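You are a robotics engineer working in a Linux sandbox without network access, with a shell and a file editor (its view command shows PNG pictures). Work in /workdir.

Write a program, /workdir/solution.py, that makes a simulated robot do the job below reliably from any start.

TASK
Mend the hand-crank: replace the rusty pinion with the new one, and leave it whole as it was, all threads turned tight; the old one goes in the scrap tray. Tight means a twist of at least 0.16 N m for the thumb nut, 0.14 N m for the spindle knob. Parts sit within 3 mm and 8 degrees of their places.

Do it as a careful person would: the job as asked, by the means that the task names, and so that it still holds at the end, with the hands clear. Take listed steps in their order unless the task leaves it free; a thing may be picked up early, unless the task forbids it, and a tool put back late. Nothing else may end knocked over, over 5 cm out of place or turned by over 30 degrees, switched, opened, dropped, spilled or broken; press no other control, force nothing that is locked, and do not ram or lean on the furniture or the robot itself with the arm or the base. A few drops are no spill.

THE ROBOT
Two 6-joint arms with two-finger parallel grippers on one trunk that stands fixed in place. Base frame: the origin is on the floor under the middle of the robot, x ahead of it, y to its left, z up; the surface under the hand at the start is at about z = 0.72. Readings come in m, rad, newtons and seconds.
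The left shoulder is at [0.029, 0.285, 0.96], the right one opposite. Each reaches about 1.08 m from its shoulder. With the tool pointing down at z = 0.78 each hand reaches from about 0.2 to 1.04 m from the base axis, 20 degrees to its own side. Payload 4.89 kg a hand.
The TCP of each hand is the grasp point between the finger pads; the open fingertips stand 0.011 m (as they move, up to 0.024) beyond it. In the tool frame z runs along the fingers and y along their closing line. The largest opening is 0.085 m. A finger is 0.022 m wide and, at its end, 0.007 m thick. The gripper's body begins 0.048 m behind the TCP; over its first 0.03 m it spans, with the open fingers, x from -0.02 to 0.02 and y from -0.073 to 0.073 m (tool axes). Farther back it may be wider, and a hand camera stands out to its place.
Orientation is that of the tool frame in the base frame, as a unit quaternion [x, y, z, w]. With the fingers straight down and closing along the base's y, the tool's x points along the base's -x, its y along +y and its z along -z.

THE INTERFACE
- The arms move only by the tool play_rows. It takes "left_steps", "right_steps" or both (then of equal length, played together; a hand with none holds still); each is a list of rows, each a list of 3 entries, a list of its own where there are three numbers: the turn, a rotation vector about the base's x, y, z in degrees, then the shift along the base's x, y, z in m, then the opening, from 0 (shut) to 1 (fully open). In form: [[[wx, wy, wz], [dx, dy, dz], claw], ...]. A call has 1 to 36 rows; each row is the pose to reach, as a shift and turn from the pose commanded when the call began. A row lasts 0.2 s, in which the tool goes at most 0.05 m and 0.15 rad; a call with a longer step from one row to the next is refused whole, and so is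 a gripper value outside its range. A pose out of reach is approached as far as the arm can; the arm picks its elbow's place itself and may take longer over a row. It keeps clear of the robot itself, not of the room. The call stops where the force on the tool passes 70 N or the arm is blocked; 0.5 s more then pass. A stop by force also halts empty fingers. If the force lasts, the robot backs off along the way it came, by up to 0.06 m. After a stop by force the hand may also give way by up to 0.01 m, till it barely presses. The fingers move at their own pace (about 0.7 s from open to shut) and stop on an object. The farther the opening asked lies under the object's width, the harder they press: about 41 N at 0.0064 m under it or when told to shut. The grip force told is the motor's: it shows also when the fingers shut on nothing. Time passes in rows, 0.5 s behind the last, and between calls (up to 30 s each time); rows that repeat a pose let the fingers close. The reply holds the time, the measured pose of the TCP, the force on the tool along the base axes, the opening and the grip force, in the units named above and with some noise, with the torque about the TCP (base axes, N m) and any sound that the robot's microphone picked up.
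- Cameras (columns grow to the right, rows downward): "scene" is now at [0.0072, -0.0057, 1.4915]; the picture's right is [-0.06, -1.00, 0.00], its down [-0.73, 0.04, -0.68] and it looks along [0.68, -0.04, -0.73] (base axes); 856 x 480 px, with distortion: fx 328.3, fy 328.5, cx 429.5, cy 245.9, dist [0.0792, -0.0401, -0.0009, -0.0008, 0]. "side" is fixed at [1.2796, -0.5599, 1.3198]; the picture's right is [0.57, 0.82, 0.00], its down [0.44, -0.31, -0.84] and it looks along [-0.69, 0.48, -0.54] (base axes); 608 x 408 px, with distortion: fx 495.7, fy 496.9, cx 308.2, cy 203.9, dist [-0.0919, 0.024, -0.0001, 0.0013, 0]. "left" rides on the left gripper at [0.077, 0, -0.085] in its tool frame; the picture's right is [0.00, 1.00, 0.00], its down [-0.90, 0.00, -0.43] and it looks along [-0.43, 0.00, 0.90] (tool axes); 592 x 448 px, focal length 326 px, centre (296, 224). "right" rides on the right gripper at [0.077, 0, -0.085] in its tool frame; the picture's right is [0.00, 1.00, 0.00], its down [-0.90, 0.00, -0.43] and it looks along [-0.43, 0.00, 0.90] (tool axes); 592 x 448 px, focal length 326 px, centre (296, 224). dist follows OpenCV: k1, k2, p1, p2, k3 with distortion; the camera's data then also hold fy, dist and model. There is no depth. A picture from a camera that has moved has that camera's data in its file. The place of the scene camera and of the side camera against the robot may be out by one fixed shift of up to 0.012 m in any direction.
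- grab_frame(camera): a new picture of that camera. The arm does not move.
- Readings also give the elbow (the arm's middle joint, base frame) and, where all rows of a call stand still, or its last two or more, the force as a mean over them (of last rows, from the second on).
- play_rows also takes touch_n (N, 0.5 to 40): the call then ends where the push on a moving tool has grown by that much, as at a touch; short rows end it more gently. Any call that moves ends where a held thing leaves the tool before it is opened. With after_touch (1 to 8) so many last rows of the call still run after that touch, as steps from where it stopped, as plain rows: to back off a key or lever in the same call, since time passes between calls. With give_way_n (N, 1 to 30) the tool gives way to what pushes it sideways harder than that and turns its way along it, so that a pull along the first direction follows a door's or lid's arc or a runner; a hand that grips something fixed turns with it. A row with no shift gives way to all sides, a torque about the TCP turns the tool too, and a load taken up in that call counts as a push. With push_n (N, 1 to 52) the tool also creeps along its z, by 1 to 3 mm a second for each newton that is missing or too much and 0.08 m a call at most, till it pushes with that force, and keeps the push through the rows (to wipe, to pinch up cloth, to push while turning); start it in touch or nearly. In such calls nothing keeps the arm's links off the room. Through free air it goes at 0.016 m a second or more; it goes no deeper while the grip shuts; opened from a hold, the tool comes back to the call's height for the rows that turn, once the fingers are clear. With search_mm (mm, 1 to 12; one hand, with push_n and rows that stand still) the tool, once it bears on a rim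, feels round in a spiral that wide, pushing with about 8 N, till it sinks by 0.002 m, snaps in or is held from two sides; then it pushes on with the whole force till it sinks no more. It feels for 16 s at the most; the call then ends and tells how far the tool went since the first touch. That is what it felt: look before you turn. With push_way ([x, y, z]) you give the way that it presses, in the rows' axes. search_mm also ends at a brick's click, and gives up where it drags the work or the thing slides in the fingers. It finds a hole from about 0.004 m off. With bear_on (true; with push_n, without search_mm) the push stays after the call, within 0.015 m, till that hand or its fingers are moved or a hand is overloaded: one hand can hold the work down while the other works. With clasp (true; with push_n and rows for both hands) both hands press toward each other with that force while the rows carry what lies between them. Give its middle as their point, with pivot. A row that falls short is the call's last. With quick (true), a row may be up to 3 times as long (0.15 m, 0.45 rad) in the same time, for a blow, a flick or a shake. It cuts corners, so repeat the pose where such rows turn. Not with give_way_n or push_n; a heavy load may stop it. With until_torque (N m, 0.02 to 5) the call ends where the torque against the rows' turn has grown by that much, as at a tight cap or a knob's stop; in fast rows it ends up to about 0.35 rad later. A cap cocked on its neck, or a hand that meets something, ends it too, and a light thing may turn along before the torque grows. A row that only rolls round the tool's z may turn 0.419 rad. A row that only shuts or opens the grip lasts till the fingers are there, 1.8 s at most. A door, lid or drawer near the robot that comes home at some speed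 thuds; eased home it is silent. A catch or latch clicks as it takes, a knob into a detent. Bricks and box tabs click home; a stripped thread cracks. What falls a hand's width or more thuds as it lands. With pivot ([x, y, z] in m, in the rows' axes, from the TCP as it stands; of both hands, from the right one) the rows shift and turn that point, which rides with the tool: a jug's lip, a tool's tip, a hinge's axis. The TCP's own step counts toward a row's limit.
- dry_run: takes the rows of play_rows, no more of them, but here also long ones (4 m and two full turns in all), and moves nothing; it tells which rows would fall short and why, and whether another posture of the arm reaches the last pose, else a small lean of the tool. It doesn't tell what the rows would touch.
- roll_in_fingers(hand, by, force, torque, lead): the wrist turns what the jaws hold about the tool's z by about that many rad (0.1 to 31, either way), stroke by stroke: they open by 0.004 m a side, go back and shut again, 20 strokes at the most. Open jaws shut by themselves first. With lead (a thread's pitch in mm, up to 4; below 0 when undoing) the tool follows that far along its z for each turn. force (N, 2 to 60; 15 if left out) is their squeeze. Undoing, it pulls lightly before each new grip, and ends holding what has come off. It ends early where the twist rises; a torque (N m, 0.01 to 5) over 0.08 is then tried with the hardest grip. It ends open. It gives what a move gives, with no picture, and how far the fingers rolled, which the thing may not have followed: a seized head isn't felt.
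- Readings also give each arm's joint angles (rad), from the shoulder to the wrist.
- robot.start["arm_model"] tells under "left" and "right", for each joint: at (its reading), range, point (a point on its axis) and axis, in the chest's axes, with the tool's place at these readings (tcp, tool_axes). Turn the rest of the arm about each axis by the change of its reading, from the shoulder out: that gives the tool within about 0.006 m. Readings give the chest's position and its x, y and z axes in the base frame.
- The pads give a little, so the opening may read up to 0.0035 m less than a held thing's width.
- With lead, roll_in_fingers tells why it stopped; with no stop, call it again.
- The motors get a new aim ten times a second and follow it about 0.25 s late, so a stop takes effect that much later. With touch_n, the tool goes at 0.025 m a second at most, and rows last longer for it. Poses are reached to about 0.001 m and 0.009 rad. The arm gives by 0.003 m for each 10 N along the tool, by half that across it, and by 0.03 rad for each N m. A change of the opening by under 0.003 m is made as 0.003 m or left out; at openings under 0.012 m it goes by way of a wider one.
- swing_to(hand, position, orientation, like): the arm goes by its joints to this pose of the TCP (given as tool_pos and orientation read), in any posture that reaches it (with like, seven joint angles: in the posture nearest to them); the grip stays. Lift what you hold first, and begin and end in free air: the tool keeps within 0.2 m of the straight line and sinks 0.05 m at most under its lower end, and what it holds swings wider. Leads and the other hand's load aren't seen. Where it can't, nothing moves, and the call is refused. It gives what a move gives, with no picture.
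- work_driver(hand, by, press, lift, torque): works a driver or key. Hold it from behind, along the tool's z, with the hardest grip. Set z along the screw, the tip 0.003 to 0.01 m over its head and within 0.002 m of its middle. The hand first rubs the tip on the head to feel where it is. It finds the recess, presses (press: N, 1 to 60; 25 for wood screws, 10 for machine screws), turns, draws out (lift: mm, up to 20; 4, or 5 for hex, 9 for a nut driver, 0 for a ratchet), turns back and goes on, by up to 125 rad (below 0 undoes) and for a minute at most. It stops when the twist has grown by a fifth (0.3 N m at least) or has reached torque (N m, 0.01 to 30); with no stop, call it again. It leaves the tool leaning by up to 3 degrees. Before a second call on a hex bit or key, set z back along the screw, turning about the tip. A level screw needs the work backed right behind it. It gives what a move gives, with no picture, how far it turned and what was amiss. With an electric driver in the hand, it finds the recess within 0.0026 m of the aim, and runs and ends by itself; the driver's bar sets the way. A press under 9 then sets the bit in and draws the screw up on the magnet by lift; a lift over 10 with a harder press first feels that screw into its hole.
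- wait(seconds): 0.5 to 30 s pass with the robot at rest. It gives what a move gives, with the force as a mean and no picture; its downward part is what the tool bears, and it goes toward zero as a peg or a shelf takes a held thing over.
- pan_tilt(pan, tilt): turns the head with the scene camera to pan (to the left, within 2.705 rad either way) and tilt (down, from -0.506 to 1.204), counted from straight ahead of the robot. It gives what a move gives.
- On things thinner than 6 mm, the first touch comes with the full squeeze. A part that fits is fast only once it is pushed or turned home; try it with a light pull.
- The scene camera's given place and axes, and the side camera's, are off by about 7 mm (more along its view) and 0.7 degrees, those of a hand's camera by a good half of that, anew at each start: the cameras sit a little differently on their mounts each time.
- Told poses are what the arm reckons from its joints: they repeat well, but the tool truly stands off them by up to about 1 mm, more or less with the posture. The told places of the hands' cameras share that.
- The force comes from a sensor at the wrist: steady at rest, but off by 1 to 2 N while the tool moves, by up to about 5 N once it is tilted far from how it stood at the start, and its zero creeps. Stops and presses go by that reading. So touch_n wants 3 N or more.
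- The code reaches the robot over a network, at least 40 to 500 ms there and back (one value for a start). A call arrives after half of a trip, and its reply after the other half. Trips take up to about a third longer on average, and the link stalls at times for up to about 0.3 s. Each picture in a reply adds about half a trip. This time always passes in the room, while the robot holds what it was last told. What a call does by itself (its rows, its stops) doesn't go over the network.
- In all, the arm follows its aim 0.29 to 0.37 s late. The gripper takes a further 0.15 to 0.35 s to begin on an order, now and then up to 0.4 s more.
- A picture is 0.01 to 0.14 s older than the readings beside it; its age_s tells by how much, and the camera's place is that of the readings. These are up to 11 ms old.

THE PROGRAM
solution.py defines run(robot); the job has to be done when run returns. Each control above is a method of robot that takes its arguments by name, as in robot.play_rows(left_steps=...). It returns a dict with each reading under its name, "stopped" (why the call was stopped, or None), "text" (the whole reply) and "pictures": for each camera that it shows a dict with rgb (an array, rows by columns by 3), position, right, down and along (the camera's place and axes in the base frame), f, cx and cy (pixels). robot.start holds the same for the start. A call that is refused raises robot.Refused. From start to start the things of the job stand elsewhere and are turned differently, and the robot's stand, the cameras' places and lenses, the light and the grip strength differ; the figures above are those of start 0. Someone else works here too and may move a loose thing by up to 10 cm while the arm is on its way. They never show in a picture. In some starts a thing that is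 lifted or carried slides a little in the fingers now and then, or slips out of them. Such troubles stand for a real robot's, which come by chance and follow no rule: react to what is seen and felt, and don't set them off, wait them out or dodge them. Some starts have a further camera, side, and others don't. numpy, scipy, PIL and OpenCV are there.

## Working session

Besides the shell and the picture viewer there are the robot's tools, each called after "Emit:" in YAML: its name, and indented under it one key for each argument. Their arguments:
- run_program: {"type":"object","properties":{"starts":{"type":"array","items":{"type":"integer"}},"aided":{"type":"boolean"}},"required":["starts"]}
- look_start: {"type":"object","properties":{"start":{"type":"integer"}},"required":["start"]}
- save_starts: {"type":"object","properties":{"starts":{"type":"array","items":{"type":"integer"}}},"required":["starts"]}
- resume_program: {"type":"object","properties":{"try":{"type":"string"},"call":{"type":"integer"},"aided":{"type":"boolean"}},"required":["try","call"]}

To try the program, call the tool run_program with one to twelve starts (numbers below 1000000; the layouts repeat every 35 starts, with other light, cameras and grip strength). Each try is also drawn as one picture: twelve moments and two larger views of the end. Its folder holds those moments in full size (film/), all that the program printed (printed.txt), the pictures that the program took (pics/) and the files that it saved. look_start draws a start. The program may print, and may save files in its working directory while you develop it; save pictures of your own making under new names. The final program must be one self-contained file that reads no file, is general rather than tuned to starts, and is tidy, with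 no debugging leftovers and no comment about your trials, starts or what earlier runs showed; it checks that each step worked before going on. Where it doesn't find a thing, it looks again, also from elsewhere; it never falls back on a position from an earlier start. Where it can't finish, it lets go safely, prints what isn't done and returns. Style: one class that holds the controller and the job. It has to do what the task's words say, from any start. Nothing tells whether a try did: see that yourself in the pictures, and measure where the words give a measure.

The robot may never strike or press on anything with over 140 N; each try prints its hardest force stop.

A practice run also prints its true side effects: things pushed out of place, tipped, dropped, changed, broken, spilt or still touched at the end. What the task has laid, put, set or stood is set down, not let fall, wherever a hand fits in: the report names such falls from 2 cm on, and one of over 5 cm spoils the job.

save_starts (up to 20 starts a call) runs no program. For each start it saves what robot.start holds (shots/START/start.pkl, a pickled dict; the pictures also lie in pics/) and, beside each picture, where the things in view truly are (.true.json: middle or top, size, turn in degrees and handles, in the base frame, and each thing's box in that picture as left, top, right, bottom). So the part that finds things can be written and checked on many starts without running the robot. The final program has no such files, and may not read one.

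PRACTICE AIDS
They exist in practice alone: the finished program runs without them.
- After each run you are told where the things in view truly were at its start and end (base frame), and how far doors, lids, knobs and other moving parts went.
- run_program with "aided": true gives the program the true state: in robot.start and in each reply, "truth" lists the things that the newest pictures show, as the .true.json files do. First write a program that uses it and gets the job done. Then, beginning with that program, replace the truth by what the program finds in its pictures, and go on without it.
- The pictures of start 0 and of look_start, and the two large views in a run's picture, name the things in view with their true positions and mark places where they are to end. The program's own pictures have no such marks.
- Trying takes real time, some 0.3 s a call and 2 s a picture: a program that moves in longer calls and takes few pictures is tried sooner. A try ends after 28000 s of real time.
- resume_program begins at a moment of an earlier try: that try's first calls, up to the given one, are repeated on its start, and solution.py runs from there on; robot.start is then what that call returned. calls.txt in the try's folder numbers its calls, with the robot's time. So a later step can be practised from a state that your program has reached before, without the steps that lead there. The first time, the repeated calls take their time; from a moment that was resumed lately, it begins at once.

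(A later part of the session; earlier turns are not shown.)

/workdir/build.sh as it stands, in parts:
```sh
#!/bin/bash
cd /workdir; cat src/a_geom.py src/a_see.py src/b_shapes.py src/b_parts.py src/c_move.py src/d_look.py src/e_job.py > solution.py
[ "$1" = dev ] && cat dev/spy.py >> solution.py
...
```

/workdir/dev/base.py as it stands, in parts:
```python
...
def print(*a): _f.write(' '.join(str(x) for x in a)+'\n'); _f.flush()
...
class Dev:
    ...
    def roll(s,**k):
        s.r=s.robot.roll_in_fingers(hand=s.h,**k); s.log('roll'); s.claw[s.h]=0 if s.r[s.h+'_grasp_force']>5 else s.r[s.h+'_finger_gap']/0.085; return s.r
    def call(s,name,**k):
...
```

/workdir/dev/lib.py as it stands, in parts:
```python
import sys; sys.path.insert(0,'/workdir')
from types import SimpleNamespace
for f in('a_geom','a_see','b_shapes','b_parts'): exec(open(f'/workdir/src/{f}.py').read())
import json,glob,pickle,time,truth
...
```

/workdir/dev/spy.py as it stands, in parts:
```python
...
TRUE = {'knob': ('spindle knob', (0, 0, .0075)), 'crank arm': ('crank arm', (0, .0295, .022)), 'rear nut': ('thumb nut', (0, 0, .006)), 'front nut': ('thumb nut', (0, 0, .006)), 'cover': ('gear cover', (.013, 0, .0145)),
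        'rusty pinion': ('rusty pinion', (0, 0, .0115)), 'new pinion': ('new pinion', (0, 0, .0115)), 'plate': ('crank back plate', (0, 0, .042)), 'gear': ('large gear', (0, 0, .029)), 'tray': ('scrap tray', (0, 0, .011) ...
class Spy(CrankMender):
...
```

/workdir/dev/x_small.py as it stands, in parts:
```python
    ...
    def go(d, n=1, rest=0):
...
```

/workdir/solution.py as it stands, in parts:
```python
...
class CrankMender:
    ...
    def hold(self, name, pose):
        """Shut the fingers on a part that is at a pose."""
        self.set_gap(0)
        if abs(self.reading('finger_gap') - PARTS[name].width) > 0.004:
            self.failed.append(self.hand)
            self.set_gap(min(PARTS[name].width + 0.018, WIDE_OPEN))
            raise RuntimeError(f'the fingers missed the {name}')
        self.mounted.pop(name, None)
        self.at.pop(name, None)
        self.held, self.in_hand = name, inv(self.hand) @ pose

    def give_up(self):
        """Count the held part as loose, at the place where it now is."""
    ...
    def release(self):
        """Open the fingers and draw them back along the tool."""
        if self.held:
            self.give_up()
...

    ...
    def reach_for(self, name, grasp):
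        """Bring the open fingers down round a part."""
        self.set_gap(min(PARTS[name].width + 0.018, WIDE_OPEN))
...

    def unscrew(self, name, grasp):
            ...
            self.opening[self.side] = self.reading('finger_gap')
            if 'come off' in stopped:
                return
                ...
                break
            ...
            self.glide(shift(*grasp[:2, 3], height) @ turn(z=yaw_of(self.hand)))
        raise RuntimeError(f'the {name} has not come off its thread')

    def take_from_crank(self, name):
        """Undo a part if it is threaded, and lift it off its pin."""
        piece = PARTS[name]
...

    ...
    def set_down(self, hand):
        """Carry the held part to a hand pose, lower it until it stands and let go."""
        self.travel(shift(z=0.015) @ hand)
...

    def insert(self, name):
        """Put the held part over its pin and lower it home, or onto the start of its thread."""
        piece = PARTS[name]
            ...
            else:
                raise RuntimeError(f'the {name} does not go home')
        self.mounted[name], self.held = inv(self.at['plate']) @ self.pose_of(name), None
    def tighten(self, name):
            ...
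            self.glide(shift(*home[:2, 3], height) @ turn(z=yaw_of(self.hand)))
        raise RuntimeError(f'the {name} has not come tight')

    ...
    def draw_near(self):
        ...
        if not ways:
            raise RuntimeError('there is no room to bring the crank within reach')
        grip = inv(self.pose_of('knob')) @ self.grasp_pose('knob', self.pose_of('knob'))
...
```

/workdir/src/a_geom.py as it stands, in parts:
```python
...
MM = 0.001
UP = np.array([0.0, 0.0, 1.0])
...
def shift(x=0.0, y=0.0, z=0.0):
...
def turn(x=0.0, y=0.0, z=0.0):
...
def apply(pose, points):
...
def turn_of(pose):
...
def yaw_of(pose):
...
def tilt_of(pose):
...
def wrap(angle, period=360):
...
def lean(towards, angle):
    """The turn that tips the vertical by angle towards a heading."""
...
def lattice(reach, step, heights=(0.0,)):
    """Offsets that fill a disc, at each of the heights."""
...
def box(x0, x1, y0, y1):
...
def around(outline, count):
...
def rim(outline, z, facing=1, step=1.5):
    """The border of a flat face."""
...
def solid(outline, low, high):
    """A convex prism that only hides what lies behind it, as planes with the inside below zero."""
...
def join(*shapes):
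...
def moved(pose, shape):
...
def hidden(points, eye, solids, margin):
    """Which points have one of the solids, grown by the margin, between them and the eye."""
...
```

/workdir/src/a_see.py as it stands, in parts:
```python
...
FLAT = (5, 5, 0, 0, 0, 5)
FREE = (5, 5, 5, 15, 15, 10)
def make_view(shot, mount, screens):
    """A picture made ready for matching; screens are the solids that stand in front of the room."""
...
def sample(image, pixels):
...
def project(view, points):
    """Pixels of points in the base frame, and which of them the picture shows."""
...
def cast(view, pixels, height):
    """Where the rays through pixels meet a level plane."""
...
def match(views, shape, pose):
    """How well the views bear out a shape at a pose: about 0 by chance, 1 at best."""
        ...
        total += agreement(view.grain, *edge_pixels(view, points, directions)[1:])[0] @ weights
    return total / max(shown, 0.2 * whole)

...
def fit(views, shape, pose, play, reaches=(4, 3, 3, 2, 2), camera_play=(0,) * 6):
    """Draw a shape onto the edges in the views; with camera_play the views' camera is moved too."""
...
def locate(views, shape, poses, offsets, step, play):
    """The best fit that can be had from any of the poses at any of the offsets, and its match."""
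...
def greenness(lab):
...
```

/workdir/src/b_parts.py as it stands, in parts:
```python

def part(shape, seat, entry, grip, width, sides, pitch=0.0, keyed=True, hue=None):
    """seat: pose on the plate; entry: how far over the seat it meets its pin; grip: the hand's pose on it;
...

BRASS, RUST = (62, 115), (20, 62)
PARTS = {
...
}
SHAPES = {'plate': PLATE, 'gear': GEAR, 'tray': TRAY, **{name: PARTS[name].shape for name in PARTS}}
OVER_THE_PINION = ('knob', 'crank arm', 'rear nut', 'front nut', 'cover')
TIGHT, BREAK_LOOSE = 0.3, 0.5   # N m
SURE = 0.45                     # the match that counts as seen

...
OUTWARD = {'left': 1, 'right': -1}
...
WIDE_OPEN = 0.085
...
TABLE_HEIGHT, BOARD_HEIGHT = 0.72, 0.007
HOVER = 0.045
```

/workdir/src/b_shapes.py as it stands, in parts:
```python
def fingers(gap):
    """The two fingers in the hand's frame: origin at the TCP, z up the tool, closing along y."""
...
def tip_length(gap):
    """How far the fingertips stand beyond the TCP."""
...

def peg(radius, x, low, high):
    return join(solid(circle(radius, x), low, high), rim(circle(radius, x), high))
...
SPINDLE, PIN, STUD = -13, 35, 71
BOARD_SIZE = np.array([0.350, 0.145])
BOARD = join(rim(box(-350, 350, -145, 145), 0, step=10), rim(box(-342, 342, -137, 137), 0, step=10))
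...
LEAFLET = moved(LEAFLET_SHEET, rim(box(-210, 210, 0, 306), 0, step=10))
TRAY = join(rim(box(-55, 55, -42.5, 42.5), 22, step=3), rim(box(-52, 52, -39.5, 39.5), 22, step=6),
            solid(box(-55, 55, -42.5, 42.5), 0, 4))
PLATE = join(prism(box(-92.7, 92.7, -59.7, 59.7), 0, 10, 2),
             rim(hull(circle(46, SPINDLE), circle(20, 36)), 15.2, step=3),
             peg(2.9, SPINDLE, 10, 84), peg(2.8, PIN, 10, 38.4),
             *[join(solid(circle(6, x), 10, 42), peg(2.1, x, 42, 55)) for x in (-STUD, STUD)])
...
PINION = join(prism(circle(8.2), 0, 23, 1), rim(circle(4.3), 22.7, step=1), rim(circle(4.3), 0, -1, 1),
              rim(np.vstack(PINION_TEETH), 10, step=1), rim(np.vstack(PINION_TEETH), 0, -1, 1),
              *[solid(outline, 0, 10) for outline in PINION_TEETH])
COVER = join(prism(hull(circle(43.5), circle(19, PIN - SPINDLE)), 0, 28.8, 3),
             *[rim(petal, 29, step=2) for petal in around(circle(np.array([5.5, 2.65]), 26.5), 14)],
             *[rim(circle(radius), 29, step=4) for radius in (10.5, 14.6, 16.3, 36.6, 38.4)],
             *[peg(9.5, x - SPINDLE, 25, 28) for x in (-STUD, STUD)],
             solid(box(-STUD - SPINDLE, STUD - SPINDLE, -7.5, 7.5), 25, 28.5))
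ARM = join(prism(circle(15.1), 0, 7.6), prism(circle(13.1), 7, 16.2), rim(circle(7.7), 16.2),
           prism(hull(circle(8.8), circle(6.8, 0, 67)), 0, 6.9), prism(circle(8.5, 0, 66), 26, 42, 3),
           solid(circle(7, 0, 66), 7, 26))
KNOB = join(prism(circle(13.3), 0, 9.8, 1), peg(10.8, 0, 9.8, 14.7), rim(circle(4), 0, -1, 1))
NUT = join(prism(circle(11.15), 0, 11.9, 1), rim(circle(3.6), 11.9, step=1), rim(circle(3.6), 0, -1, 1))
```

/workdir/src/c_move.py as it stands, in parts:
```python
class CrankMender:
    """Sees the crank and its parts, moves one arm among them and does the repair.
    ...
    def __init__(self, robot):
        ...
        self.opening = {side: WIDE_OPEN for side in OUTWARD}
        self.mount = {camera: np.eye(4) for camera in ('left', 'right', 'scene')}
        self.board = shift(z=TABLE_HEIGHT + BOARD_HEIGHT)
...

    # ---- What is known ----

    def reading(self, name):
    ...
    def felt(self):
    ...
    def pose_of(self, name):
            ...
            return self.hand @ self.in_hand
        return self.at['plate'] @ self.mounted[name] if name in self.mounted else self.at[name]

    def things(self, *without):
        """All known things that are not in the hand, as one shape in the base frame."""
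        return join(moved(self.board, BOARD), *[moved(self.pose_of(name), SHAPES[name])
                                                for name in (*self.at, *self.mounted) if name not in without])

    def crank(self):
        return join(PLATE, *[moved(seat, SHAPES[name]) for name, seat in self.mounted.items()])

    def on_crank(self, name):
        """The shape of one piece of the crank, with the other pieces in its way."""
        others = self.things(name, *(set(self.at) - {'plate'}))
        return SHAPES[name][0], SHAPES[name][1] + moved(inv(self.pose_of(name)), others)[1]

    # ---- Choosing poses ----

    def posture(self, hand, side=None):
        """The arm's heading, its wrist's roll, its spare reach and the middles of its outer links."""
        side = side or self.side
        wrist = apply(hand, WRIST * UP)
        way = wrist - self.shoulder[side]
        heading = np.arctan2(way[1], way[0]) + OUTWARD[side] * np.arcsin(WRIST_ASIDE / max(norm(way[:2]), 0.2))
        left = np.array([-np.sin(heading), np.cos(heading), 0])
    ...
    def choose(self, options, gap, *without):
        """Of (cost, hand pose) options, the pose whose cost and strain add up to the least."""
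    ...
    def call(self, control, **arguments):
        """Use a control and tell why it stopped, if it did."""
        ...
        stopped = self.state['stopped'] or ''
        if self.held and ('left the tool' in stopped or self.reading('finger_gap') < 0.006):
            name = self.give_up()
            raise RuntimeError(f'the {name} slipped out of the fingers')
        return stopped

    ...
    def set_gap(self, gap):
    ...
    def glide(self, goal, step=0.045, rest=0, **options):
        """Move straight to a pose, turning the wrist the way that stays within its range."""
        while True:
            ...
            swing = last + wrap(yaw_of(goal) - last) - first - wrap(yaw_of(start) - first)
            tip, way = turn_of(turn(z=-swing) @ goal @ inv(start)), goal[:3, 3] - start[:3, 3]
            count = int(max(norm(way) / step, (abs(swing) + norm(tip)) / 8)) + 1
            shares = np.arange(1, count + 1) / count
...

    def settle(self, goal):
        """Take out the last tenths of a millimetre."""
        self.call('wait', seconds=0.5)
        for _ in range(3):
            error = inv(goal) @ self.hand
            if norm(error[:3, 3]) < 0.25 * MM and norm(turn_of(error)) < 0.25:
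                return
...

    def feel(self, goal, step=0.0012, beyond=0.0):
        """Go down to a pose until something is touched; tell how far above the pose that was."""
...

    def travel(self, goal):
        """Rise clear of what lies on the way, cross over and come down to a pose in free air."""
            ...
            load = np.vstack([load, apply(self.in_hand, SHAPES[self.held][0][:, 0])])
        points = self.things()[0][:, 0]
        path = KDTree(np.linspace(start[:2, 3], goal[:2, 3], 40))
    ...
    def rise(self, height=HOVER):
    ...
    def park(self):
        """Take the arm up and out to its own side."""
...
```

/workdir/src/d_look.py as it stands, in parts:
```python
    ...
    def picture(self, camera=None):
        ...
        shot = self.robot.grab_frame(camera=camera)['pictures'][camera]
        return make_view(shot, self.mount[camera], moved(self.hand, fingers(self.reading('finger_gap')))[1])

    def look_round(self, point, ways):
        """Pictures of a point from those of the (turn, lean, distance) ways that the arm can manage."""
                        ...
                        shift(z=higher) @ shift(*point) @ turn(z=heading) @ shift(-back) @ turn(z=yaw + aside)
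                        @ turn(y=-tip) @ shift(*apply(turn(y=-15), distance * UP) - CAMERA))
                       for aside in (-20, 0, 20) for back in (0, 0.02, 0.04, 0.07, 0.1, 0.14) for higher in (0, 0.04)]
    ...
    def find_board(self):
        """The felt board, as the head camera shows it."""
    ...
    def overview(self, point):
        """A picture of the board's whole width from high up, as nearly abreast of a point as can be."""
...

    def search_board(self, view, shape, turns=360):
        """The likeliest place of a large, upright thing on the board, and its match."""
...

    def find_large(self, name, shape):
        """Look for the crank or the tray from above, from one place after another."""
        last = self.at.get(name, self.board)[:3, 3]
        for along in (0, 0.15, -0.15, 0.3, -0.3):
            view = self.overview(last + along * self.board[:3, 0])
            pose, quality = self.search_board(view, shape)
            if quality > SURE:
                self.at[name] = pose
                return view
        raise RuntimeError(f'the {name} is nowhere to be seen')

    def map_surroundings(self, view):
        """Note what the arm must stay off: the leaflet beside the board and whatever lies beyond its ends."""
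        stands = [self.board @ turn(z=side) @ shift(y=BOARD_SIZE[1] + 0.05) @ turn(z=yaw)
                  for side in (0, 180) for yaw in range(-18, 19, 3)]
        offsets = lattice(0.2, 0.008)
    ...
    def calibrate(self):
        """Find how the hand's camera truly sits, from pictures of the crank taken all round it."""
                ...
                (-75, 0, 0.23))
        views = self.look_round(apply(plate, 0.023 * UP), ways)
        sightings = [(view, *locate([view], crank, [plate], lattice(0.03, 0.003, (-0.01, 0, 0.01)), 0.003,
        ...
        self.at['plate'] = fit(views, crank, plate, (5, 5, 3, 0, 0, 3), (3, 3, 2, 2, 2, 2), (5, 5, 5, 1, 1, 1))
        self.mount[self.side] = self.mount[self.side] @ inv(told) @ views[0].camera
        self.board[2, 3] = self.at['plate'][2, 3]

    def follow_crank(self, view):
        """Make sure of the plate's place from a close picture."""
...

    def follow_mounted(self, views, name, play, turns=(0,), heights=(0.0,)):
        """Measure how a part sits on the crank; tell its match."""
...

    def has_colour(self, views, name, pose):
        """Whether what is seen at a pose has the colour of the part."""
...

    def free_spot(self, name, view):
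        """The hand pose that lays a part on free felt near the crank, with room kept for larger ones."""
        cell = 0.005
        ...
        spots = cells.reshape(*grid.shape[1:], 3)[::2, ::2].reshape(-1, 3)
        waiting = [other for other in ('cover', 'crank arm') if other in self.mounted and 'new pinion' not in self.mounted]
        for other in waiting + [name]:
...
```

View /workdir/m0.png

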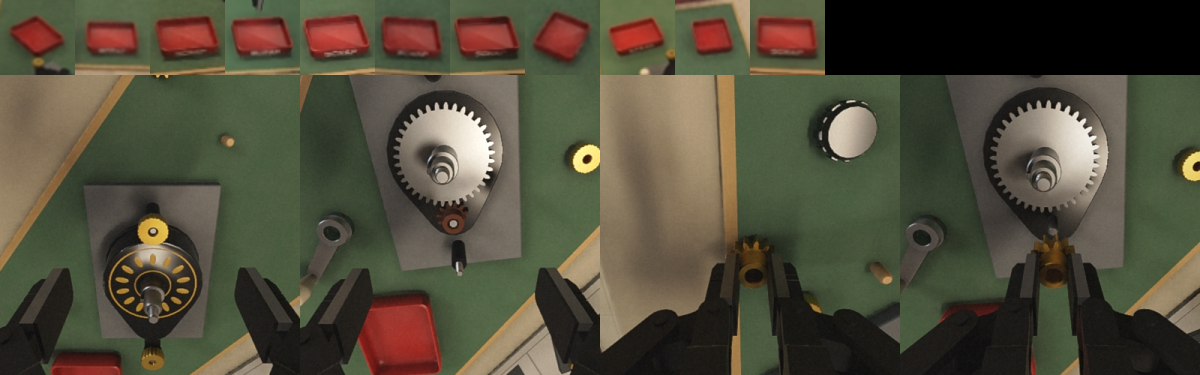

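```bash
cd /workdir && python3 - <<'E'
def sub(p, a, b):
    s=open(p).read(); assert s.count(a)==1, (p, a, s.count(a)); open(p,'w').write(s.replace(a,b))
def between(p, a, b, new):
    s=open(p).read(); i=s.index(a); j=s.index(b,i) if b else len(s); open(p,'w').write(s[:i]+new+s[j:])
open('dev/ed.py','w').write('''def sub(p, a, b):
    p='/workdir/src/'+p+'.py' if '.' not in p else p
    s=open(p).read(); assert s.count(a)==1, (p, a, s.count(a)); open(p,'w').write(s.replace(a,b))
def between(p, a, b, new):
    p='/workdir/src/'+p+'.py' if '.' not in p else p
    s=open(p).read(); i=s.index(a); j=s.index(b,i) if b else len(s); open(p,'w').write(s[:i]+new+s[j:])
''')
exec(open('dev/ed.py').read())
sub('a_see',"return total / max(shown, 0.2 * whole)","return total / max(shown, min(0.3 * whole, 50 * len(views)))")
between('b_shapes',"TRAY = join","PLATE = ",'''TRAY = join(rim(box(-55, 55, -42.5, 42.5), 22, step=3), rim(box(-52, 52, -39.5, 39.5), 22, step=6),
            rim(box(-55, 55, -42.5, 42.5), 0, step=3), solid(box(-55, 55, -42.5, 42.5), 0, 4),
            *[solid(wall, 0, 22) for wall in around(box(52, 55, -42.5, 42.5), 2) + around(box(-55, 55, 39.5, 42.5), 2)])
''')
between('b_parts',"def part(","SHAPES = ",'''def part(shape, seat, entry, grip, width, sides, waist=None, pitch=0.0, hue=None):
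    """seat: pose on the plate; entry: how far over the seat it meets its pin; grip: the hand's pose on it;
    width: between the fingers; sides: ways round to hold it; waist: middle and width of a round place to
    take it by when it has fallen over (mm); pitch: of its thread (mm); hue: its colour's angles in the Lab plane."""
    points = shape[0][:, 0]
    return SimpleNamespace(shape=shape, seat=seat, entry=entry, grip=grip, width=width, sides=sides, waist=waist,
                           pitch=pitch, hue=hue, points=points, middle=(points.min(0) + points.max(0)) / 2,
                           keyed=not pitch)


def pinion(hue):
    return part(PINION, shift(PIN * MM, 0, 0.016) @ turn(z=15), 0.023, shift(z=0.037) @ turn(z=22.5),
                0.0165, 8, (0, 0, 5, 27), hue=hue)


def nut(x):
    return part(NUT, shift(x * MM, 0, 0.0448), 0.009, shift(z=0.026), 0.023, 8, (0, 0, 6, 23), 1.0, BRASS)


BRASS, RUST = (62, 115), (20, 62)
PARTS = {
    'knob': part(KNOB, shift(SPINDLE * MM, 0, 0.0745), 0.0075, shift(z=0.026), 0.0285, 8, (0, 0, 5, 28), 1.25),
    'crank arm': part(ARM, shift(SPINDLE * MM, 0, 0.058), 0.026, shift(0, 0.033, 0.025) @ turn(z=90), 0.017, 1,
                      (0, 66, 34, 17)),
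    'rear nut': nut(-STUD),
    'front nut': nut(STUD),
    'cover': part(COVER, shift(SPINDLE * MM, 0, 0.016), 0.042, shift(0.029, 0, 0.019), 0.078, 1),
    'rusty pinion': pinion(RUST),
    'new pinion': pinion(BRASS),
}
''')
sub('b_parts',"SURE = 0.45                     # the match that counts as seen","SURE, CERTAIN = 0.38, 0.55      # matches that count as seen, and that end a search")

# ---- moving
between('c_move',"        self.mount = {camera","    # ---- What is known",'''        self.mount = {}         # how each camera truly sits, against its told place
        self.board = shift(z=TABLE_HEIGHT + BOARD_HEIGHT)
        self.surroundings = np.zeros((0, 3))
        self.lookout = {}       # where the crank and the tray were last seen from
        self.before = None      # the board as it looked before the current step
        self.at = {}            # loose things, in the base frame
        self.mounted = {}       # parts on the crank, in the plate's frame
        self.lost = {}          # parts that have to be found again, and where they last were
        self.held = None
        self.in_hand = np.eye(4)
        self.refuge = None      # the hand pose that puts the held part out of harm's way
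        self.failed = []        # hand poses that did not work out

''')
sub('c_move',"        return self.at['plate'] @ self.mounted[name] if name in self.mounted else self.at[name]\n",'''        return self.at['plate'] @ self.mounted[name] if name in self.mounted else self.at[name]

    def forget(self, name):
        for places in (self.at, self.mounted, self.lost):
            places.pop(name, None)
        self.held = None if self.held == name else self.held

    def note(self, name, pose):
        """Count a part as lying at a pose: on the crank if that is on its pin, else loose."""
        self.forget(name)
        on_plate = inv(self.at['plate']) @ pose
        off = inv(PARTS[name].seat) @ on_plate
        if norm(off[:2, 3]) < 0.004 and off[2, 3] > -0.004 and tilt_of(off) < 25:
            self.mounted[name] = on_plate
        else:
            self.at[name] = pose

    def lose(self, name, why):
        place = apply(self.pose_of(name), PARTS[name].middle)
        self.forget(name)
        self.lost[name] = place
        raise RuntimeError(f'the {name} {why}')
''')
sub('c_move','''            name = self.give_up()
            raise RuntimeError(f'the {name} slipped out of the fingers')
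''','''            self.lose(self.held, 'has slipped out of the fingers')
''')
sub('c_move','''            tip, way = turn_of(turn(z=-swing) @ goal @ inv(start)), goal[:3, 3] - start[:3, 3]
''','''            tip = np.round(turn_of(turn(z=-swing) @ goal @ inv(start)) / TURN_STEP) * TURN_STEP
            swing, way = round(swing / TURN_STEP) * TURN_STEP, np.round((goal - start)[:3, 3] / MM) * MM
''')
sub('c_move','''        """Move straight to a pose, turning the wrist the way that stays within its range."""''','''        """Move straight to a pose, by whole steps of the arm's, turning the wrist the way that stays in range."""''')
between('c_move',"    def settle","    def feel",'''    def settle(self, goal):
        """Come to rest and take out what error is left."""
        self.call('wait', seconds=0.5)
        self.glide(goal, 0.004, rest=2)

''')
sub('b_parts',"HOVER = 0.045\n","HOVER = 0.045\nTURN_STEP = 0.5\nTRIES = 6\n")

# ---- looking
sub('d_look',"        return make_view(shot, self.mount[camera], moved(self.hand, fingers(self.reading('finger_gap')))[1])",
"        screens = moved(self.hand, fingers(self.reading('finger_gap')))[1]\n        return make_view(shot, self.mount.get(camera, np.eye(4)), screens)")
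sub('d_look',"    def look_round(self, point, ways):","    def look_round(self, point, ways, slant):")
sub('d_look',"turn(y=-15)","turn(y=-slant)")
sub('d_look',"0.023 * UP), ways)","0.023 * UP), ways, 15)")
between('d_look',"    def search_board","    def map_surroundings",'''    def find_large(self, name, shape):
        """Look for the crank or the tray from above, from one place after another."""
        offsets = lattice(BOARD_SIZE[0], 0.01)
        offsets = offsets[np.abs(offsets[:, 1]) < BOARD_SIZE[1]] @ self.board[:3, :3].T
        poses = [self.board @ turn(z=yaw) for yaw in range(0, 360, 10)]
        for along in (0, 0.15, -0.15, 0.3, -0.3):
            point = self.lookout.get(name, self.board[:3, 3]) + along * self.board[:3, 0]
            view = self.overview(point)
            pose, quality = locate([view], shape, poses, offsets, 0.01, FLAT)
            if quality > CERTAIN:
                self.at[name], self.lookout[name] = pose, point
                return view
        raise RuntimeError(f'the {name} is nowhere to be seen')

''')
sub('d_look',"self.mount[self.side] = self.mount[self.side] @ inv(told) @ views[0].camera","self.mount[self.side] = inv(told) @ views[0].camera")
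between('d_look',"    def follow_crank","    def follow_mounted",'''    def past_load(self, view):
        """A view with the held part counted among what hides the room."""
        load = moved(self.pose_of(self.held), SHAPES[self.held])[1] if self.held else []
        return SimpleNamespace(**{**vars(view), 'screens': view.screens + load})

    def follow_crank(self, view):
        """Make sure of the plate's place from a close picture."""
        views = [self.past_load(view)]
        pose, quality = locate(views, self.crank(), [self.at['plate']], lattice(0.006, 0.002), 0.002, FLAT)
        if quality < SURE:
            raise RuntimeError('the crank is not where it was')
        self.at['plate'] = pose
        self.at['plate'] = fit(views, self.on_crank('plate'), pose, (1, 1, 0, 0, 0, 1), (2, 2, 2))

''')
between('d_look',"    def has_colour","    def free_spot",'''    def follow_loose(self, name):
        """Make sure of a loose part's place from a close picture."""
        piece, view = PARTS[name], self.picture()
        turns = (-10, 0, 10) if piece.keyed else (0,)
        pose, quality = locate([view], piece.shape, [self.at[name] @ turn(z=yaw) for yaw in turns],
                               lattice(0.0045, 0.0015), 0.0015, (3, 3, 0, 0, 0, 5 * piece.keyed))
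        if quality < SURE:
            self.lose(name, 'is not where it was')
        self.at[name] = pose

    def has_colour(self, views, name, pose):
        """Whether what is seen at a pose has the colour of the part."""
        piece = PARTS[name]
        if not piece.hue:
            return True
        points = apply(pose, (piece.points + piece.middle) / 2)
        light, red, yellow = np.vstack([sample(view.lab, project(view, points)[0])[0] for view in views]).mean(0)
        coloured = np.hypot(red, yellow) > 0.15 * (light + 16)
        return coloured and piece.hue[0] < np.degrees(np.arctan2(yellow, red)) < piece.hue[1]

    def changes(self, view):
        """Where an overview differs from the one taken before the current step."""
        rows, columns = view.lab.shape[:2]
        if self.before is None or not np.allclose(view.camera, self.before.camera, atol=0.015):
            return np.zeros((rows, columns), bool)
        pixels = np.mgrid[:columns, :rows].T.reshape(-1, 2)
        pixels = project(self.before, cast(view, pixels, self.felt + 0.03))[0].reshape(rows, columns, 2)
        was, now = (cv2.GaussianBlur(lab, (0, 0), 2) for lab in (sample(self.before.lab, pixels), view.lab))
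        return norm(now - was, axis=2) > 7

    def clues(self, view):
        """Lines of sight to what has changed, or lies about unexplained: on each, where a part's middle may be."""
        ground = cv2.cvtColor(cv2.medianBlur(view.rgb, 71).astype(np.float32) / 255, cv2.COLOR_RGB2Lab)
        strange = norm((view.lab - ground) * (0.6, 1, 1), axis=2) > 10
        eye, solids, lines = view.camera[:3, 3], self.things()[1], []
        for mask in (self.changes(view), strange):
            for pixel in blobs(mask)[:, None]:
                ray = np.vstack([cast(view, pixel, self.felt + height) for height in np.arange(-0.002, 0.13, 0.003)])
                lowest = hidden(ray, eye, solids, 0.004 * (mask is strange)).sum()
                line = ray[lowest:lowest + 6]
                if (len(line) and not (lowest and mask is strange) and project(view, line)[1].all()
                        and (np.abs(apply(inv(self.board), line[0])[:2]) < BOARD_SIZE + 0.15).all()
                        and norm((self.surroundings - line[0])[:, :2], axis=1).min() > 0.015):
                    lines.append(line)
        return lines

    def inspect(self, name, line):
        """Look closely round a line of places for a part, however it lies; tell its pose and match."""
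        piece = PARTS[name]
        small = piece.sides == 8
        reach, step, distance = (0.012, 0.002, 0.16) if small else (0.04, 0.004, 0.21)
        views = self.look_round(line.mean(0), [(yaw, 0, distance) for yaw in (100, 0, -100)], 26)
        for view in views:
            view.screens = view.screens + self.things()[1]
        offsets = (line[::1 if small else 2, None] + lattice(reach, step)).reshape(-1, 3)
        best = None, 0
        for turns in ways_to_lie(piece) if len(views) > 1 else ():
            pose, quality = locate(views, piece.shape, [lying @ shift(*-piece.middle) for lying in turns],
                                   offsets, step, FREE)
            if quality > best[1] and self.has_colour(views, name, pose):
                best = pose, quality
            if best[1] > CERTAIN and not small:
                break
        return best

    def find(self, name, view):
        """Find a lost part, beginning with an overview: wherever there is a clue, on its pin, or where it last was."""
        piece, last = PARTS[name], self.lost[name]
        on_pin = apply(self.at['plate'] @ piece.seat, piece.middle + lattice(0, 1, np.linspace(0, piece.entry, 9)))
        below = lattice(0, 1, np.arange(0, 0.024, 0.003)) + (*last[:2], self.felt)
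        best, visited = (None, SURE), [-UP]
        for along in (0, -0.2, 0.2):
            view = self.overview(last + along * self.board[:3, 0]) if along else view
            lines = sorted(self.clues(view), key=lambda line: norm((line[0] - last)[:2])
                           + (not self.has_colour([view], name, shift(*line.mean(0) - piece.middle))))
            for line in lines[:5] + [on_pin, below]:
                if best[1] < CERTAIN and norm(visited - line[0], axis=1).min() > 0.008:
                    visited.append(line[0])
                    best = max(best, self.inspect(name, line), key=lambda entry: entry[1])
            if best[0] is not None:
                return self.note(name, best[0])
        raise RuntimeError(f'the {name} is nowhere to be seen')

    def in_tray(self, view):
        """Whether something of a pinion's size covers the tray's red floor."""
        floor = np.mgrid[-0.048:0.049:0.002, -0.036:0.037:0.002, 0.012:0.013].reshape(3, -1).T
        pixels, shown = project(view, apply(self.at['tray'], floor))
        red = -greenness(sample(view.lab, pixels[shown])[0])
        return (red < 0.7 * np.median(red)).sum() > 50

''')
sub('d_look','''"""The hand pose that lays a part on free felt near the crank, with room kept for larger ones."""''','''"""The hand pose that lays a part on free felt near the crank, with room kept for the larger ones."""''')
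s=open('src/a_see.py').read()
s+='''

def blobs(mask):
    """The middles of a mask's patches that are thick enough to be a part."""
    mask = cv2.morphologyEx(mask.astype(np.uint8), cv2.MORPH_CLOSE, np.ones((5, 5)))
    depth = cv2.GaussianBlur(cv2.distanceTransform(mask, cv2.DIST_L2, 5), (0, 0), 1.5)
    return np.argwhere((depth > 4.2) & (depth == ndimage.maximum_filter(depth, 21)))[:, ::-1]
'''
open('src/a_see.py','w').write(s)
sub('b_parts',"BRASS, RUST = ",'''def ways_to_lie(piece):
    """The turns a part can come to rest in: upright, fallen over, and leaning on something."""
    yaws = range(0, 360, 10)
    spins = yaws if piece.sides == 1 else (0, 10, 20) if piece.keyed else (0,)
    return ([turn(z=spin) for spin in spins],
            [turn(z=yaw) @ turn(y=tip) @ turn(z=spin) for yaw in yaws for tip in (90, 110, 180)
             for spin in ((-7, 187) if piece.sides == 1 else (0,))],
            [lean(towards, tip) @ turn(z=spin) for tip, apart in ((15, 60), (30, 30), (48, 30))
             for towards in range(0, 360, apart) for spin in spins])


BRASS, RUST = ''')
E
cat > src/e_job.py <<'E'

    # ---- Handling parts ----

    def grip_on(self, name):
        """The best of the proper ways to hold a part as it now lies, in the part's frame."""
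        piece, pose = PARTS[name], self.pose_of(name)
        options = [(0, pose @ turn(z=360 * i / piece.sides) @ piece.grip) for i in range(piece.sides)]
        options.append((1, pose @ piece.grip @ turn(z=180)))
        return inv(pose) @ self.choose(options, open_round(piece.width), name)

    def reach_for(self, grasp, width):
        """Bring the open fingers down round a part."""
        self.set_gap(open_round(width))
        self.glide(grasp @ shift(z=0.03), 0.01)
        if self.feel(grasp, 0.003) > 0.003:
            self.failed.append(grasp)
            raise RuntimeError('something is in the way of the fingers')
        self.settle(grasp)

    def hold(self, name, pose, width):
        """Shut the fingers on a part that is at a pose."""
        self.set_gap(0)
        if abs(self.reading('finger_gap') - width) > 0.0045:
            self.failed.append(self.hand)
            self.lose(name, 'is not between the fingers')
        self.forget(name)
        self.held, self.in_hand = name, inv(self.hand) @ pose

    def release(self):
        """Open the fingers and draw them back along the tool."""
        if self.held:
            self.note(self.held, self.pose_of(self.held))
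        self.set_gap(min(self.reading('finger_gap') + 0.012, WIDE_OPEN))
        self.glide(self.hand @ shift(z=HOVER), 0.008)
        self.set_gap(WIDE_OPEN)

    def roll(self, name, way, torque):
        """Turn a threaded part by some strokes, on (way 1) or off (way -1); tell why that stopped."""
        stopped = self.call('roll_in_fingers', hand=self.side, by=25 * way, lead=PARTS[name].pitch * way, force=22,
                            torque=torque)
        self.opening[self.side] = self.reading('finger_gap')
        if 'nothing' in stopped or 'left the tool' in stopped:
            self.lose(name, 'is no longer between the fingers')
        return stopped

    def unscrew(self, name):
        """Undo a threaded part and keep hold of it."""
        piece = PARTS[name]
        home = self.at['plate'] @ piece.seat @ piece.grip
        for _ in range(6):
            if 'come off' in self.roll(name, -1, BREAK_LOOSE):
                return self.hold(name, self.hand @ inv(piece.grip) @ shift(z=-0.0015), piece.width)
            height = min(self.hand[2, 3], home[2, 3] + piece.entry)
            self.glide(shift(*home[:2, 3], height) @ turn(z=yaw_of(self.hand)))
        self.lose(name, 'has not come off its thread')

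    def tighten(self, name):
        """Run a threaded part down until the twist has risen to what is tight."""
        piece = PARTS[name]
        home = self.at['plate'] @ piece.seat @ piece.grip
        for _ in range(6):
            before = self.hand[2, 3]
            if 'torque' in self.roll(name, 1, TIGHT):
                return
            height = max(before - 2.6 * piece.pitch * MM, home[2, 3])
            self.glide(shift(*home[:2, 3], height) @ turn(z=yaw_of(self.hand)))
        self.lose(name, 'has not come tight')

    def reach_on_crank(self, name):
        """Look once more from close by and bring the fingers round a part on its pin."""
        piece, grip = PARTS[name], self.grip_on(name)
        self.travel(shift(z=HOVER + piece.entry) @ self.pose_of(name) @ grip)
        view = self.picture()
        self.follow_crank(view)
        if name == 'crank arm':
            self.follow_mounted([view], name, (0.5, 0.5, 1, 6, 2, 5), range(-30, 31, 5))
        self.reach_for(self.pose_of(name) @ grip, piece.width)

    def take_from_crank(self, name):
        """Undo a part if it is threaded, and lift it off its pin."""
        piece = PARTS[name]
        self.reach_on_crank(name)
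        if piece.pitch:
            self.unscrew(name)
            return self.rise(0.012)
        pose, seat = self.pose_of(name), self.at['plate'] @ piece.seat
        self.hold(name, pose, piece.width)
        level = shift(*seat[:2, 3], pose[2, 3] + 0.002) @ turn(z=yaw_of(pose)) @ inv(self.in_hand)
        self.glide(level, 0.002)
        clear = shift(z=max(seat[2, 3] + piece.entry - pose[2, 3], 0) + 0.005) @ level
        if self.glide(clear, 0.004, touch_n=10) and self.glide(clear, 0.002, touch_n=10):
            self.glide(level, 0.004, touch_n=10)
            self.lose(name, 'sticks on its pin')

    def pick_up(self, name):
        """Take a loose part by its proper grip and lift it; stand it up first if that can't be had."""
        piece = PARTS[name]
        try:
            grip = self.grip_on(name) if tilt_of(self.at[name]) < 50 else None
        except RuntimeError:
            grip = None
        if grip is None:
            self.stand_up(name)
            grip = self.grip_on(name)
        self.travel(self.at[name] @ grip @ shift(z=HOVER))
        self.follow_loose(name)
        self.reach_for(self.at[name] @ grip, piece.width)
        self.hold(name, self.at[name], piece.width)
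        self.measure_hold(self.picture(), (2, 2, 0, 0, 0, 8 * piece.keyed))
        self.rise(0.02)

    def stand_up(self, name):
        """With a leaning hand, bring a part that lies fallen over or far off to the free spot, upright."""
        piece, pose = PARTS[name], self.at[name]
        if not piece.waist:
            raise RuntimeError(f'the {name} cannot be taken as it lies')
        middle, width, tilt = apply(pose, np.array(piece.waist[:3]) * MM), piece.waist[3] * MM, tilt_of(pose)
        ground = apply(pose, piece.points)[:, 2].min()
        headings = [np.degrees(np.arctan2(pose[1, 2], pose[0, 2]))] if 12 < tilt < 168 else range(0, 360, 15)
        options = []
        for towards, tip, way_round in product(headings, range(-45, 51, 5), (0, 180)):
            hand = (shift(*middle) @ turn(z=towards) @ turn(y=tip) @ shift(-0.006 * np.sin(np.radians(tip)), 0, 0.016)
                    @ turn(z=way_round))
            lift = max(ground + 0.0015 - apply(hand, fingertips(width))[:, 2].min(), 0)
            options.append((abs(tilt - tip) / 30, shift(z=lift) @ hand))
        grasp = self.choose(options, open_round(width), name)
        self.travel(grasp @ shift(z=HOVER))
        self.reach_for(grasp, width)
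        self.hold(name, pose, width)
        self.rise(0.03)
        spot, options = self.refuge @ inv(piece.grip), []
        for yaw, tip in product(range(0, 360, 15), range(-50, 51, 5)):
            pose = turn(z=yaw) @ turn(y=tip) @ self.in_hand
            hand = shift(*(apply(spot, piece.middle) - apply(pose, piece.middle))) @ pose @ inv(self.in_hand)
            askew = abs(wrap(yaw_of(pose) - yaw_of(spot), 180)) * (piece.sides == 1)
            options.append((tilt_of(pose) / 20 + askew / 20, self.resting(hand, self.felt)))
        self.set_down(self.choose(options, open_round(width)))
        self.lose(name, 'has been stood up')

    def measure_hold(self, view, play):
        """See how the part sits between the fingers."""
        piece, frame = PARTS[self.held], self.hand @ shift(*self.in_hand[:3, 3])
        in_frame = inv(frame) @ self.pose_of(self.held)
        turns = (-10, 0, 10) if piece.shape is PINION else (0,)
        pose, quality = locate([view], moved(in_frame, piece.shape), [frame @ turn(z=yaw) for yaw in turns],
                               lattice(0.004, 0.001) @ frame[:3, :3].T, 0.001, play)
        if quality > SURE:
            self.in_hand = inv(self.hand) @ pose @ in_frame

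    def resting(self, hand, height):
        """A hand pose raised or lowered until the load, or a fingertip, is at a height."""
        return shift(z=height - apply(hand, self.load())[:, 2].min()) @ hand

    def set_down(self, hand):
        """Carry the held part to a hand pose, lower it until it stands and let go."""
        self.travel(shift(z=0.018) @ hand)
        if self.feel(hand, beyond=0.008) > 0.014:
            self.failed.append(hand)
        self.release()

    def insert(self, name):
        """Put the held part over its pin and lower it home, or onto the start of its thread."""
        piece, gear = PARTS[name], yaw_of(self.mounted['gear'])
        seat = piece.seat @ turn(z={'new pinion': -3 * gear, 'crank arm': gear}.get(name, 0))
        turns = range(0, 360, 30) if piece.sides == 8 else (0,)
        options = [(0, self.at['plate'] @ seat @ turn(z=yaw) @ inv(self.in_hand)) for yaw in turns]
        hand = self.choose(options, min(piece.width + 0.012, WIDE_OPEN))
        seat = inv(self.at['plate']) @ hand @ self.in_hand
        self.travel(shift(z=piece.entry + 0.03) @ hand)
        view = self.picture()
        self.measure_hold(view, (2, 2, 0, 0, 0, 8 * piece.keyed))
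        self.follow_crank(view)
        home = self.at['plate'] @ seat @ inv(self.in_hand)
        over = shift(z=piece.entry + 0.004) @ home
        self.feel(over, 0.003)
        self.settle(over)
        if piece.pitch:
            self.feel(shift(z=piece.entry) @ home, 0.0006, 0.003)
            return self.note(name, self.pose_of(name))
        short = self.feel(home, beyond=0.002)
        for yaw in (5, -5, 10, -10, 15):
            if short > 0.003:
                goal = self.at['plate'] @ seat @ turn(z=yaw) @ inv(self.in_hand)
                self.glide(shift(z=0.003) @ self.hand, 0.002)
                self.glide(shift(z=short + 0.003) @ goal, 0.002, rest=2)
                short = self.feel(goal, beyond=0.002)
        if short > 0.003:
            raise RuntimeError(f'the {name} does not go home')

    def check_seat(self, name):
        """See that a part is down on its seat."""
        piece, view = PARTS[name], self.picture()
        self.mounted[name] = shift(*piece.seat[:3, 3]) @ turn(z=yaw_of(self.mounted[name]))
        self.follow_crank(view)
        quality = self.follow_mounted([view], name, (0.3, 0.3, 3, 3, 3, 3 * piece.keyed),
                                      heights=np.arange(0, 0.012, 0.001))
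        return quality > SURE and self.mounted[name][2, 3] < piece.seat[2, 3] + 0.003

    # ---- The job ----

    def prepare(self):
        """Find the crank, the tray and the new pinion."""
        for self.side in OUTWARD:
            self.park()
        self.find_board()
        self.at = {'plate': self.board.copy()}
        self.mounted = {name: PARTS[name].seat for name in (*OVER_THE_PINION, 'rusty pinion')}
        self.mounted['gear'] = shift(SPINDLE * MM, 0, 0.016)
        self.map_surroundings(self.find_large('plate', self.crank()))
        self.lookout['plate'] = self.at['plate'][:3, 3]
        self.choose_arm()
        view = self.find_large('plate', self.crank())
        self.board = fit([view], BOARD, self.board, (15, 15, 0, 0, 0, 3), (12, 8, 5, 3, 2))
        self.map_surroundings(view)
        self.find_large('tray', TRAY)
        self.lookout['tray'] = self.at['tray'][:3, 3]
        self.lost['new pinion'] = self.at['plate'][:3, 3]
        self.find('new pinion', view)

    def spare_reach(self, plate, side=None):
        return min(self.posture(plate @ piece.seat @ piece.grip, side).spare for piece in PARTS.values())

    def choose_arm(self):
        """Change to the other arm if that reaches the crank better, and true up the working arm's camera."""
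        spare = {side: self.spare_reach(self.at['plate'], side) for side in OUTWARD}
        if spare[self.side] < min(max(spare.values()), 0.025):
            self.park()
            self.side = max(spare, key=spare.get)
            self.find_large('plate', self.crank())
        if self.side not in self.mount:
            self.calibrate()

    def draw_near(self):
        """Slide the crank by its knob or spindle until the arm reaches all of its parts with ease."""
        plate = self.at['plate']
        outline = apply(plate, PLATE[0][::4, 0])
        others = KDTree(self.things('plate', *self.mounted)[0][len(BOARD[0]):, 0, :2])
        limit = np.maximum(BOARD_SIZE, np.abs(apply(inv(self.board), outline)[:, :2]).max(0))
        ways = (way for way in sorted(lattice(0.14, 0.004), key=norm)
                if (np.abs(apply(inv(self.board), outline + way)[:, :2]) <= limit).all()
                and others.query((outline + way)[:, :2])[0].min() > 0.008
                and self.spare_reach(shift(*way) @ plate) > 0.022)
        way = next(ways, None)
        if way is None:
            raise RuntimeError('there is no room to bring the crank within reach')
        knob = PARTS['knob']
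        grip = inv(plate) @ self.choose([(0, plate @ knob.seat @ turn(z=yaw) @ knob.grip) for yaw in range(0, 360, 45)],
                                        open_round(knob.width), 'knob')
        self.travel(shift(z=HOVER) @ plate @ grip)
        self.follow_crank(self.picture())
        self.reach_for(self.at['plate'] @ grip, knob.width)
        self.set_gap(0)
        for move in (0.002 * UP, way, -0.002 * UP):
            self.glide(shift(*move) @ self.hand, 0.002, rest=1)
        self.release()

    def survey(self, name):
        """Look the board over before a step: have the crank in reach, the part found and a free spot for it."""
        view = self.find_large('plate', self.crank())
        if self.spare_reach(self.at['plate']) < 0.015:
            self.choose_arm()
            if self.spare_reach(self.at['plate']) < 0.015:
                self.draw_near()
            view = self.find_large('plate', self.crank())
        if name in self.lost:
            self.find(name, view)
        self.before = view
        self.refuge = self.free_spot(name, view)

    def take(self, name):
        if name in self.mounted:
            self.take_from_crank(name)
        else:
            self.pick_up(name)

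    def take_off(self, name):
        """Take a part off the crank and lay it on the felt."""
        self.survey(name)
        if tilt_of(self.pose_of(name)) > 5 or self.pose_of(name)[2, 3] > self.felt + 0.003:
            self.take(name)
            self.set_down(self.refuge)
            self.at[name] = shift(*self.at[name][:2, 3], self.felt) @ turn(z=yaw_of(self.at[name]))
            self.follow_loose(name)

    def over_tray(self):
        """The hand pose that stands the held part in the tray, leaning as little as the reach allows."""
        tray, middle = self.at['tray'], apply(self.in_hand, PARTS[self.held].middle)
        heading, options = self.posture(tray).heading, []
        for tip in range(0, 56, 5):
            for aside, roll in product(range(-60, 61, 15) if tip else (0,), (0, 90, -90)):
                hand = turn(z=heading + aside) @ turn(y=-tip) @ turn(z=roll)
                hand = self.resting(shift(*-apply(hand, middle)) @ hand, 0)
                cost = tip / 25 + abs(aside) / 200 + (tip > 20 and not roll)
                options += [(cost + np.hypot(x, y) * 20, shift(*apply(tray, (x, y, 0.004))) @ hand)
                            for x in (-0.024, -0.012, 0, 0.012, 0.024) for y in (-0.012, 0, 0.012)]
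        return self.choose(options, PARTS[self.held].width + 0.012)

    def scrap(self, name):
        """Stand a part in the scrap tray, unless it is seen to be there."""
        if self.in_tray(self.find_large('tray', TRAY)) and name not in self.mounted:
            return self.forget(name)
        self.survey(name)
        self.take(name)
        for _ in range(3):
            self.travel(shift(z=HOVER) @ self.over_tray())
            tray = self.at['tray']
            poses = [tray @ turn(z=yaw) for yaw in range(-90, 90, 6)]
            pose, quality = locate([self.past_load(self.picture())], TRAY, poses, lattice(0.11, 0.004), 0.004, FLAT)
            if quality < SURE:
                raise RuntimeError('the tray is not where it was')
            self.at['tray'] = pose
            if norm((pose - tray)[:3, 3]) < 0.01:
                break
        self.set_down(self.over_tray())
        if not self.in_tray(self.find_large('tray', TRAY)):
            self.lose(name, 'is not in the tray')
        self.forget(name)

    def put_on(self, name):
        """Put a part on its seat, tighten it if it is threaded, and see that it is home."""
        piece = PARTS[name]
        self.survey(name)
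        if name not in self.mounted:
            if 'cover' not in self.mounted:
                view, = self.look_round(self.pose_of('gear')[:3, 3], [(0, 0, 0.2)], 15)
                self.follow_crank(view)
                self.follow_mounted([view], 'gear', (0.3, 0.3, 0, 0, 0, 3), (-3, 0, 3))
            self.pick_up(name)
            self.insert(name)
        elif piece.pitch:
            self.reach_on_crank(name)
        else:
            self.travel(self.pose_of(name) @ self.grip_on(name) @ shift(z=HOVER))
        if piece.pitch:
            self.tighten(name)
        self.release()
        if not self.check_seat(name):
            self.take_off(name)
            raise RuntimeError(f'the {name} was not down on its seat')

    def let_go(self):
        """Lay down what is held, and get the hand clear."""
        for _ in range(3):
            try:
                self.rise(0.01)
                return self.set_down(self.refuge) if self.held else self.release()
            except (RuntimeError, self.robot.Refused):
                continue

    def attempt(self, step, *arguments):
        """Do a step, beginning it again after a mishap; tell what is wrong if it can't be done."""
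        for _ in range(TRIES):
            try:
                step(*arguments)
                return None
            except (RuntimeError, self.robot.Refused) as mishap:
                trouble = str(mishap)
                self.let_go()
        return trouble

    def mend(self):
        steps = {'find the crank, the tray and the new pinion': (self.prepare,),
                 **{f'take off the {name}': (self.take_off, name) for name in OVER_THE_PINION},
                 'scrap the rusty pinion': (self.scrap, 'rusty pinion'),
                 **{f'put on the {name}': (self.put_on, name) for name in ('new pinion', *OVER_THE_PINION[::-1])}}
        for number, step in enumerate(steps.values()):
            trouble = self.attempt(*step)
            if trouble:
                print(f'Stopped because {trouble}. Not done: {", ".join(list(steps)[number:])}.')
                break
        self.attempt(self.park)


def run(robot):
    CrankMender(robot).mend()
E
python3 - <<'E'
exec(open('/workdir/dev/ed.py').read())
sub('a_geom',"from types import SimpleNamespace","from itertools import product\nfrom types import SimpleNamespace")
sub('b_shapes',"def peg(",'''def fingertips(gap):
    return np.array([(x, y * (gap / 2 + 0.008), -tip_length(gap)) for x in (-0.011, 0.011) for y in (-1, 1)])


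def open_round(width):
    """The opening with which the fingers go round a part."""
    return min(width + 0.018, WIDE_OPEN)


def peg(''')
between('c_move',"    def travel","        points = self.things()",'''    def load(self):
        """The points of the fingertips and of the held part, in the hand's frame."""
        tips = fingertips(self.reading('finger_gap'))
        return np.vstack([tips, apply(self.in_hand, PARTS[self.held].points)]) if self.held else tips

    def travel(self, goal):
        """Rise clear of what lies on the way, cross over and come down to a pose in free air."""
        start, load = self.hand, self.load()
''')
E
sed -n '/def free_spot/,$p' src/d_look.py | head -5; sed -n '/def travel/,/def rise/p' src/c_move.py
```

```text
    def free_spot(self, name, view):
        """The hand pose that lays a part on free felt near the crank, with room kept for the larger ones."""
        cell = 0.005
        grid = np.mgrid[-BOARD_SIZE[0]:BOARD_SIZE[0]:cell, -BOARD_SIZE[1]:BOARD_SIZE[1]:cell, 0:1][..., 0]
        cells = apply(self.board, grid.reshape(3, -1).T)
    def travel(self, goal):
        """Rise clear of what lies on the way, cross over and come down to a pose in free air."""
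        start, load = self.hand, self.load()
        points = self.things()[0][:, 0]
        path = KDTree(np.linspace(start[:2, 3], goal[:2, 3], 40))
        below = points[path.query(points[:, :2])[0] < norm(load[:, :2], axis=1).max() + 0.025, 2]
        lowest = min((load @ pose[2, :3]).min() for pose in (start, goal))
        height = below.max(initial=self.felt + 0.018) + 0.012 - lowest
        stages = [shift(z=max(height - pose[2, 3], 0)) @ pose for pose in (start, goal)] + [goal]
        for before, stage in zip([start] + stages, stages):
            if not np.allclose(before, stage):
                self.glide(stage, 0.015 if self.held else 0.045)

    def rise(self, height=HOVER):
```

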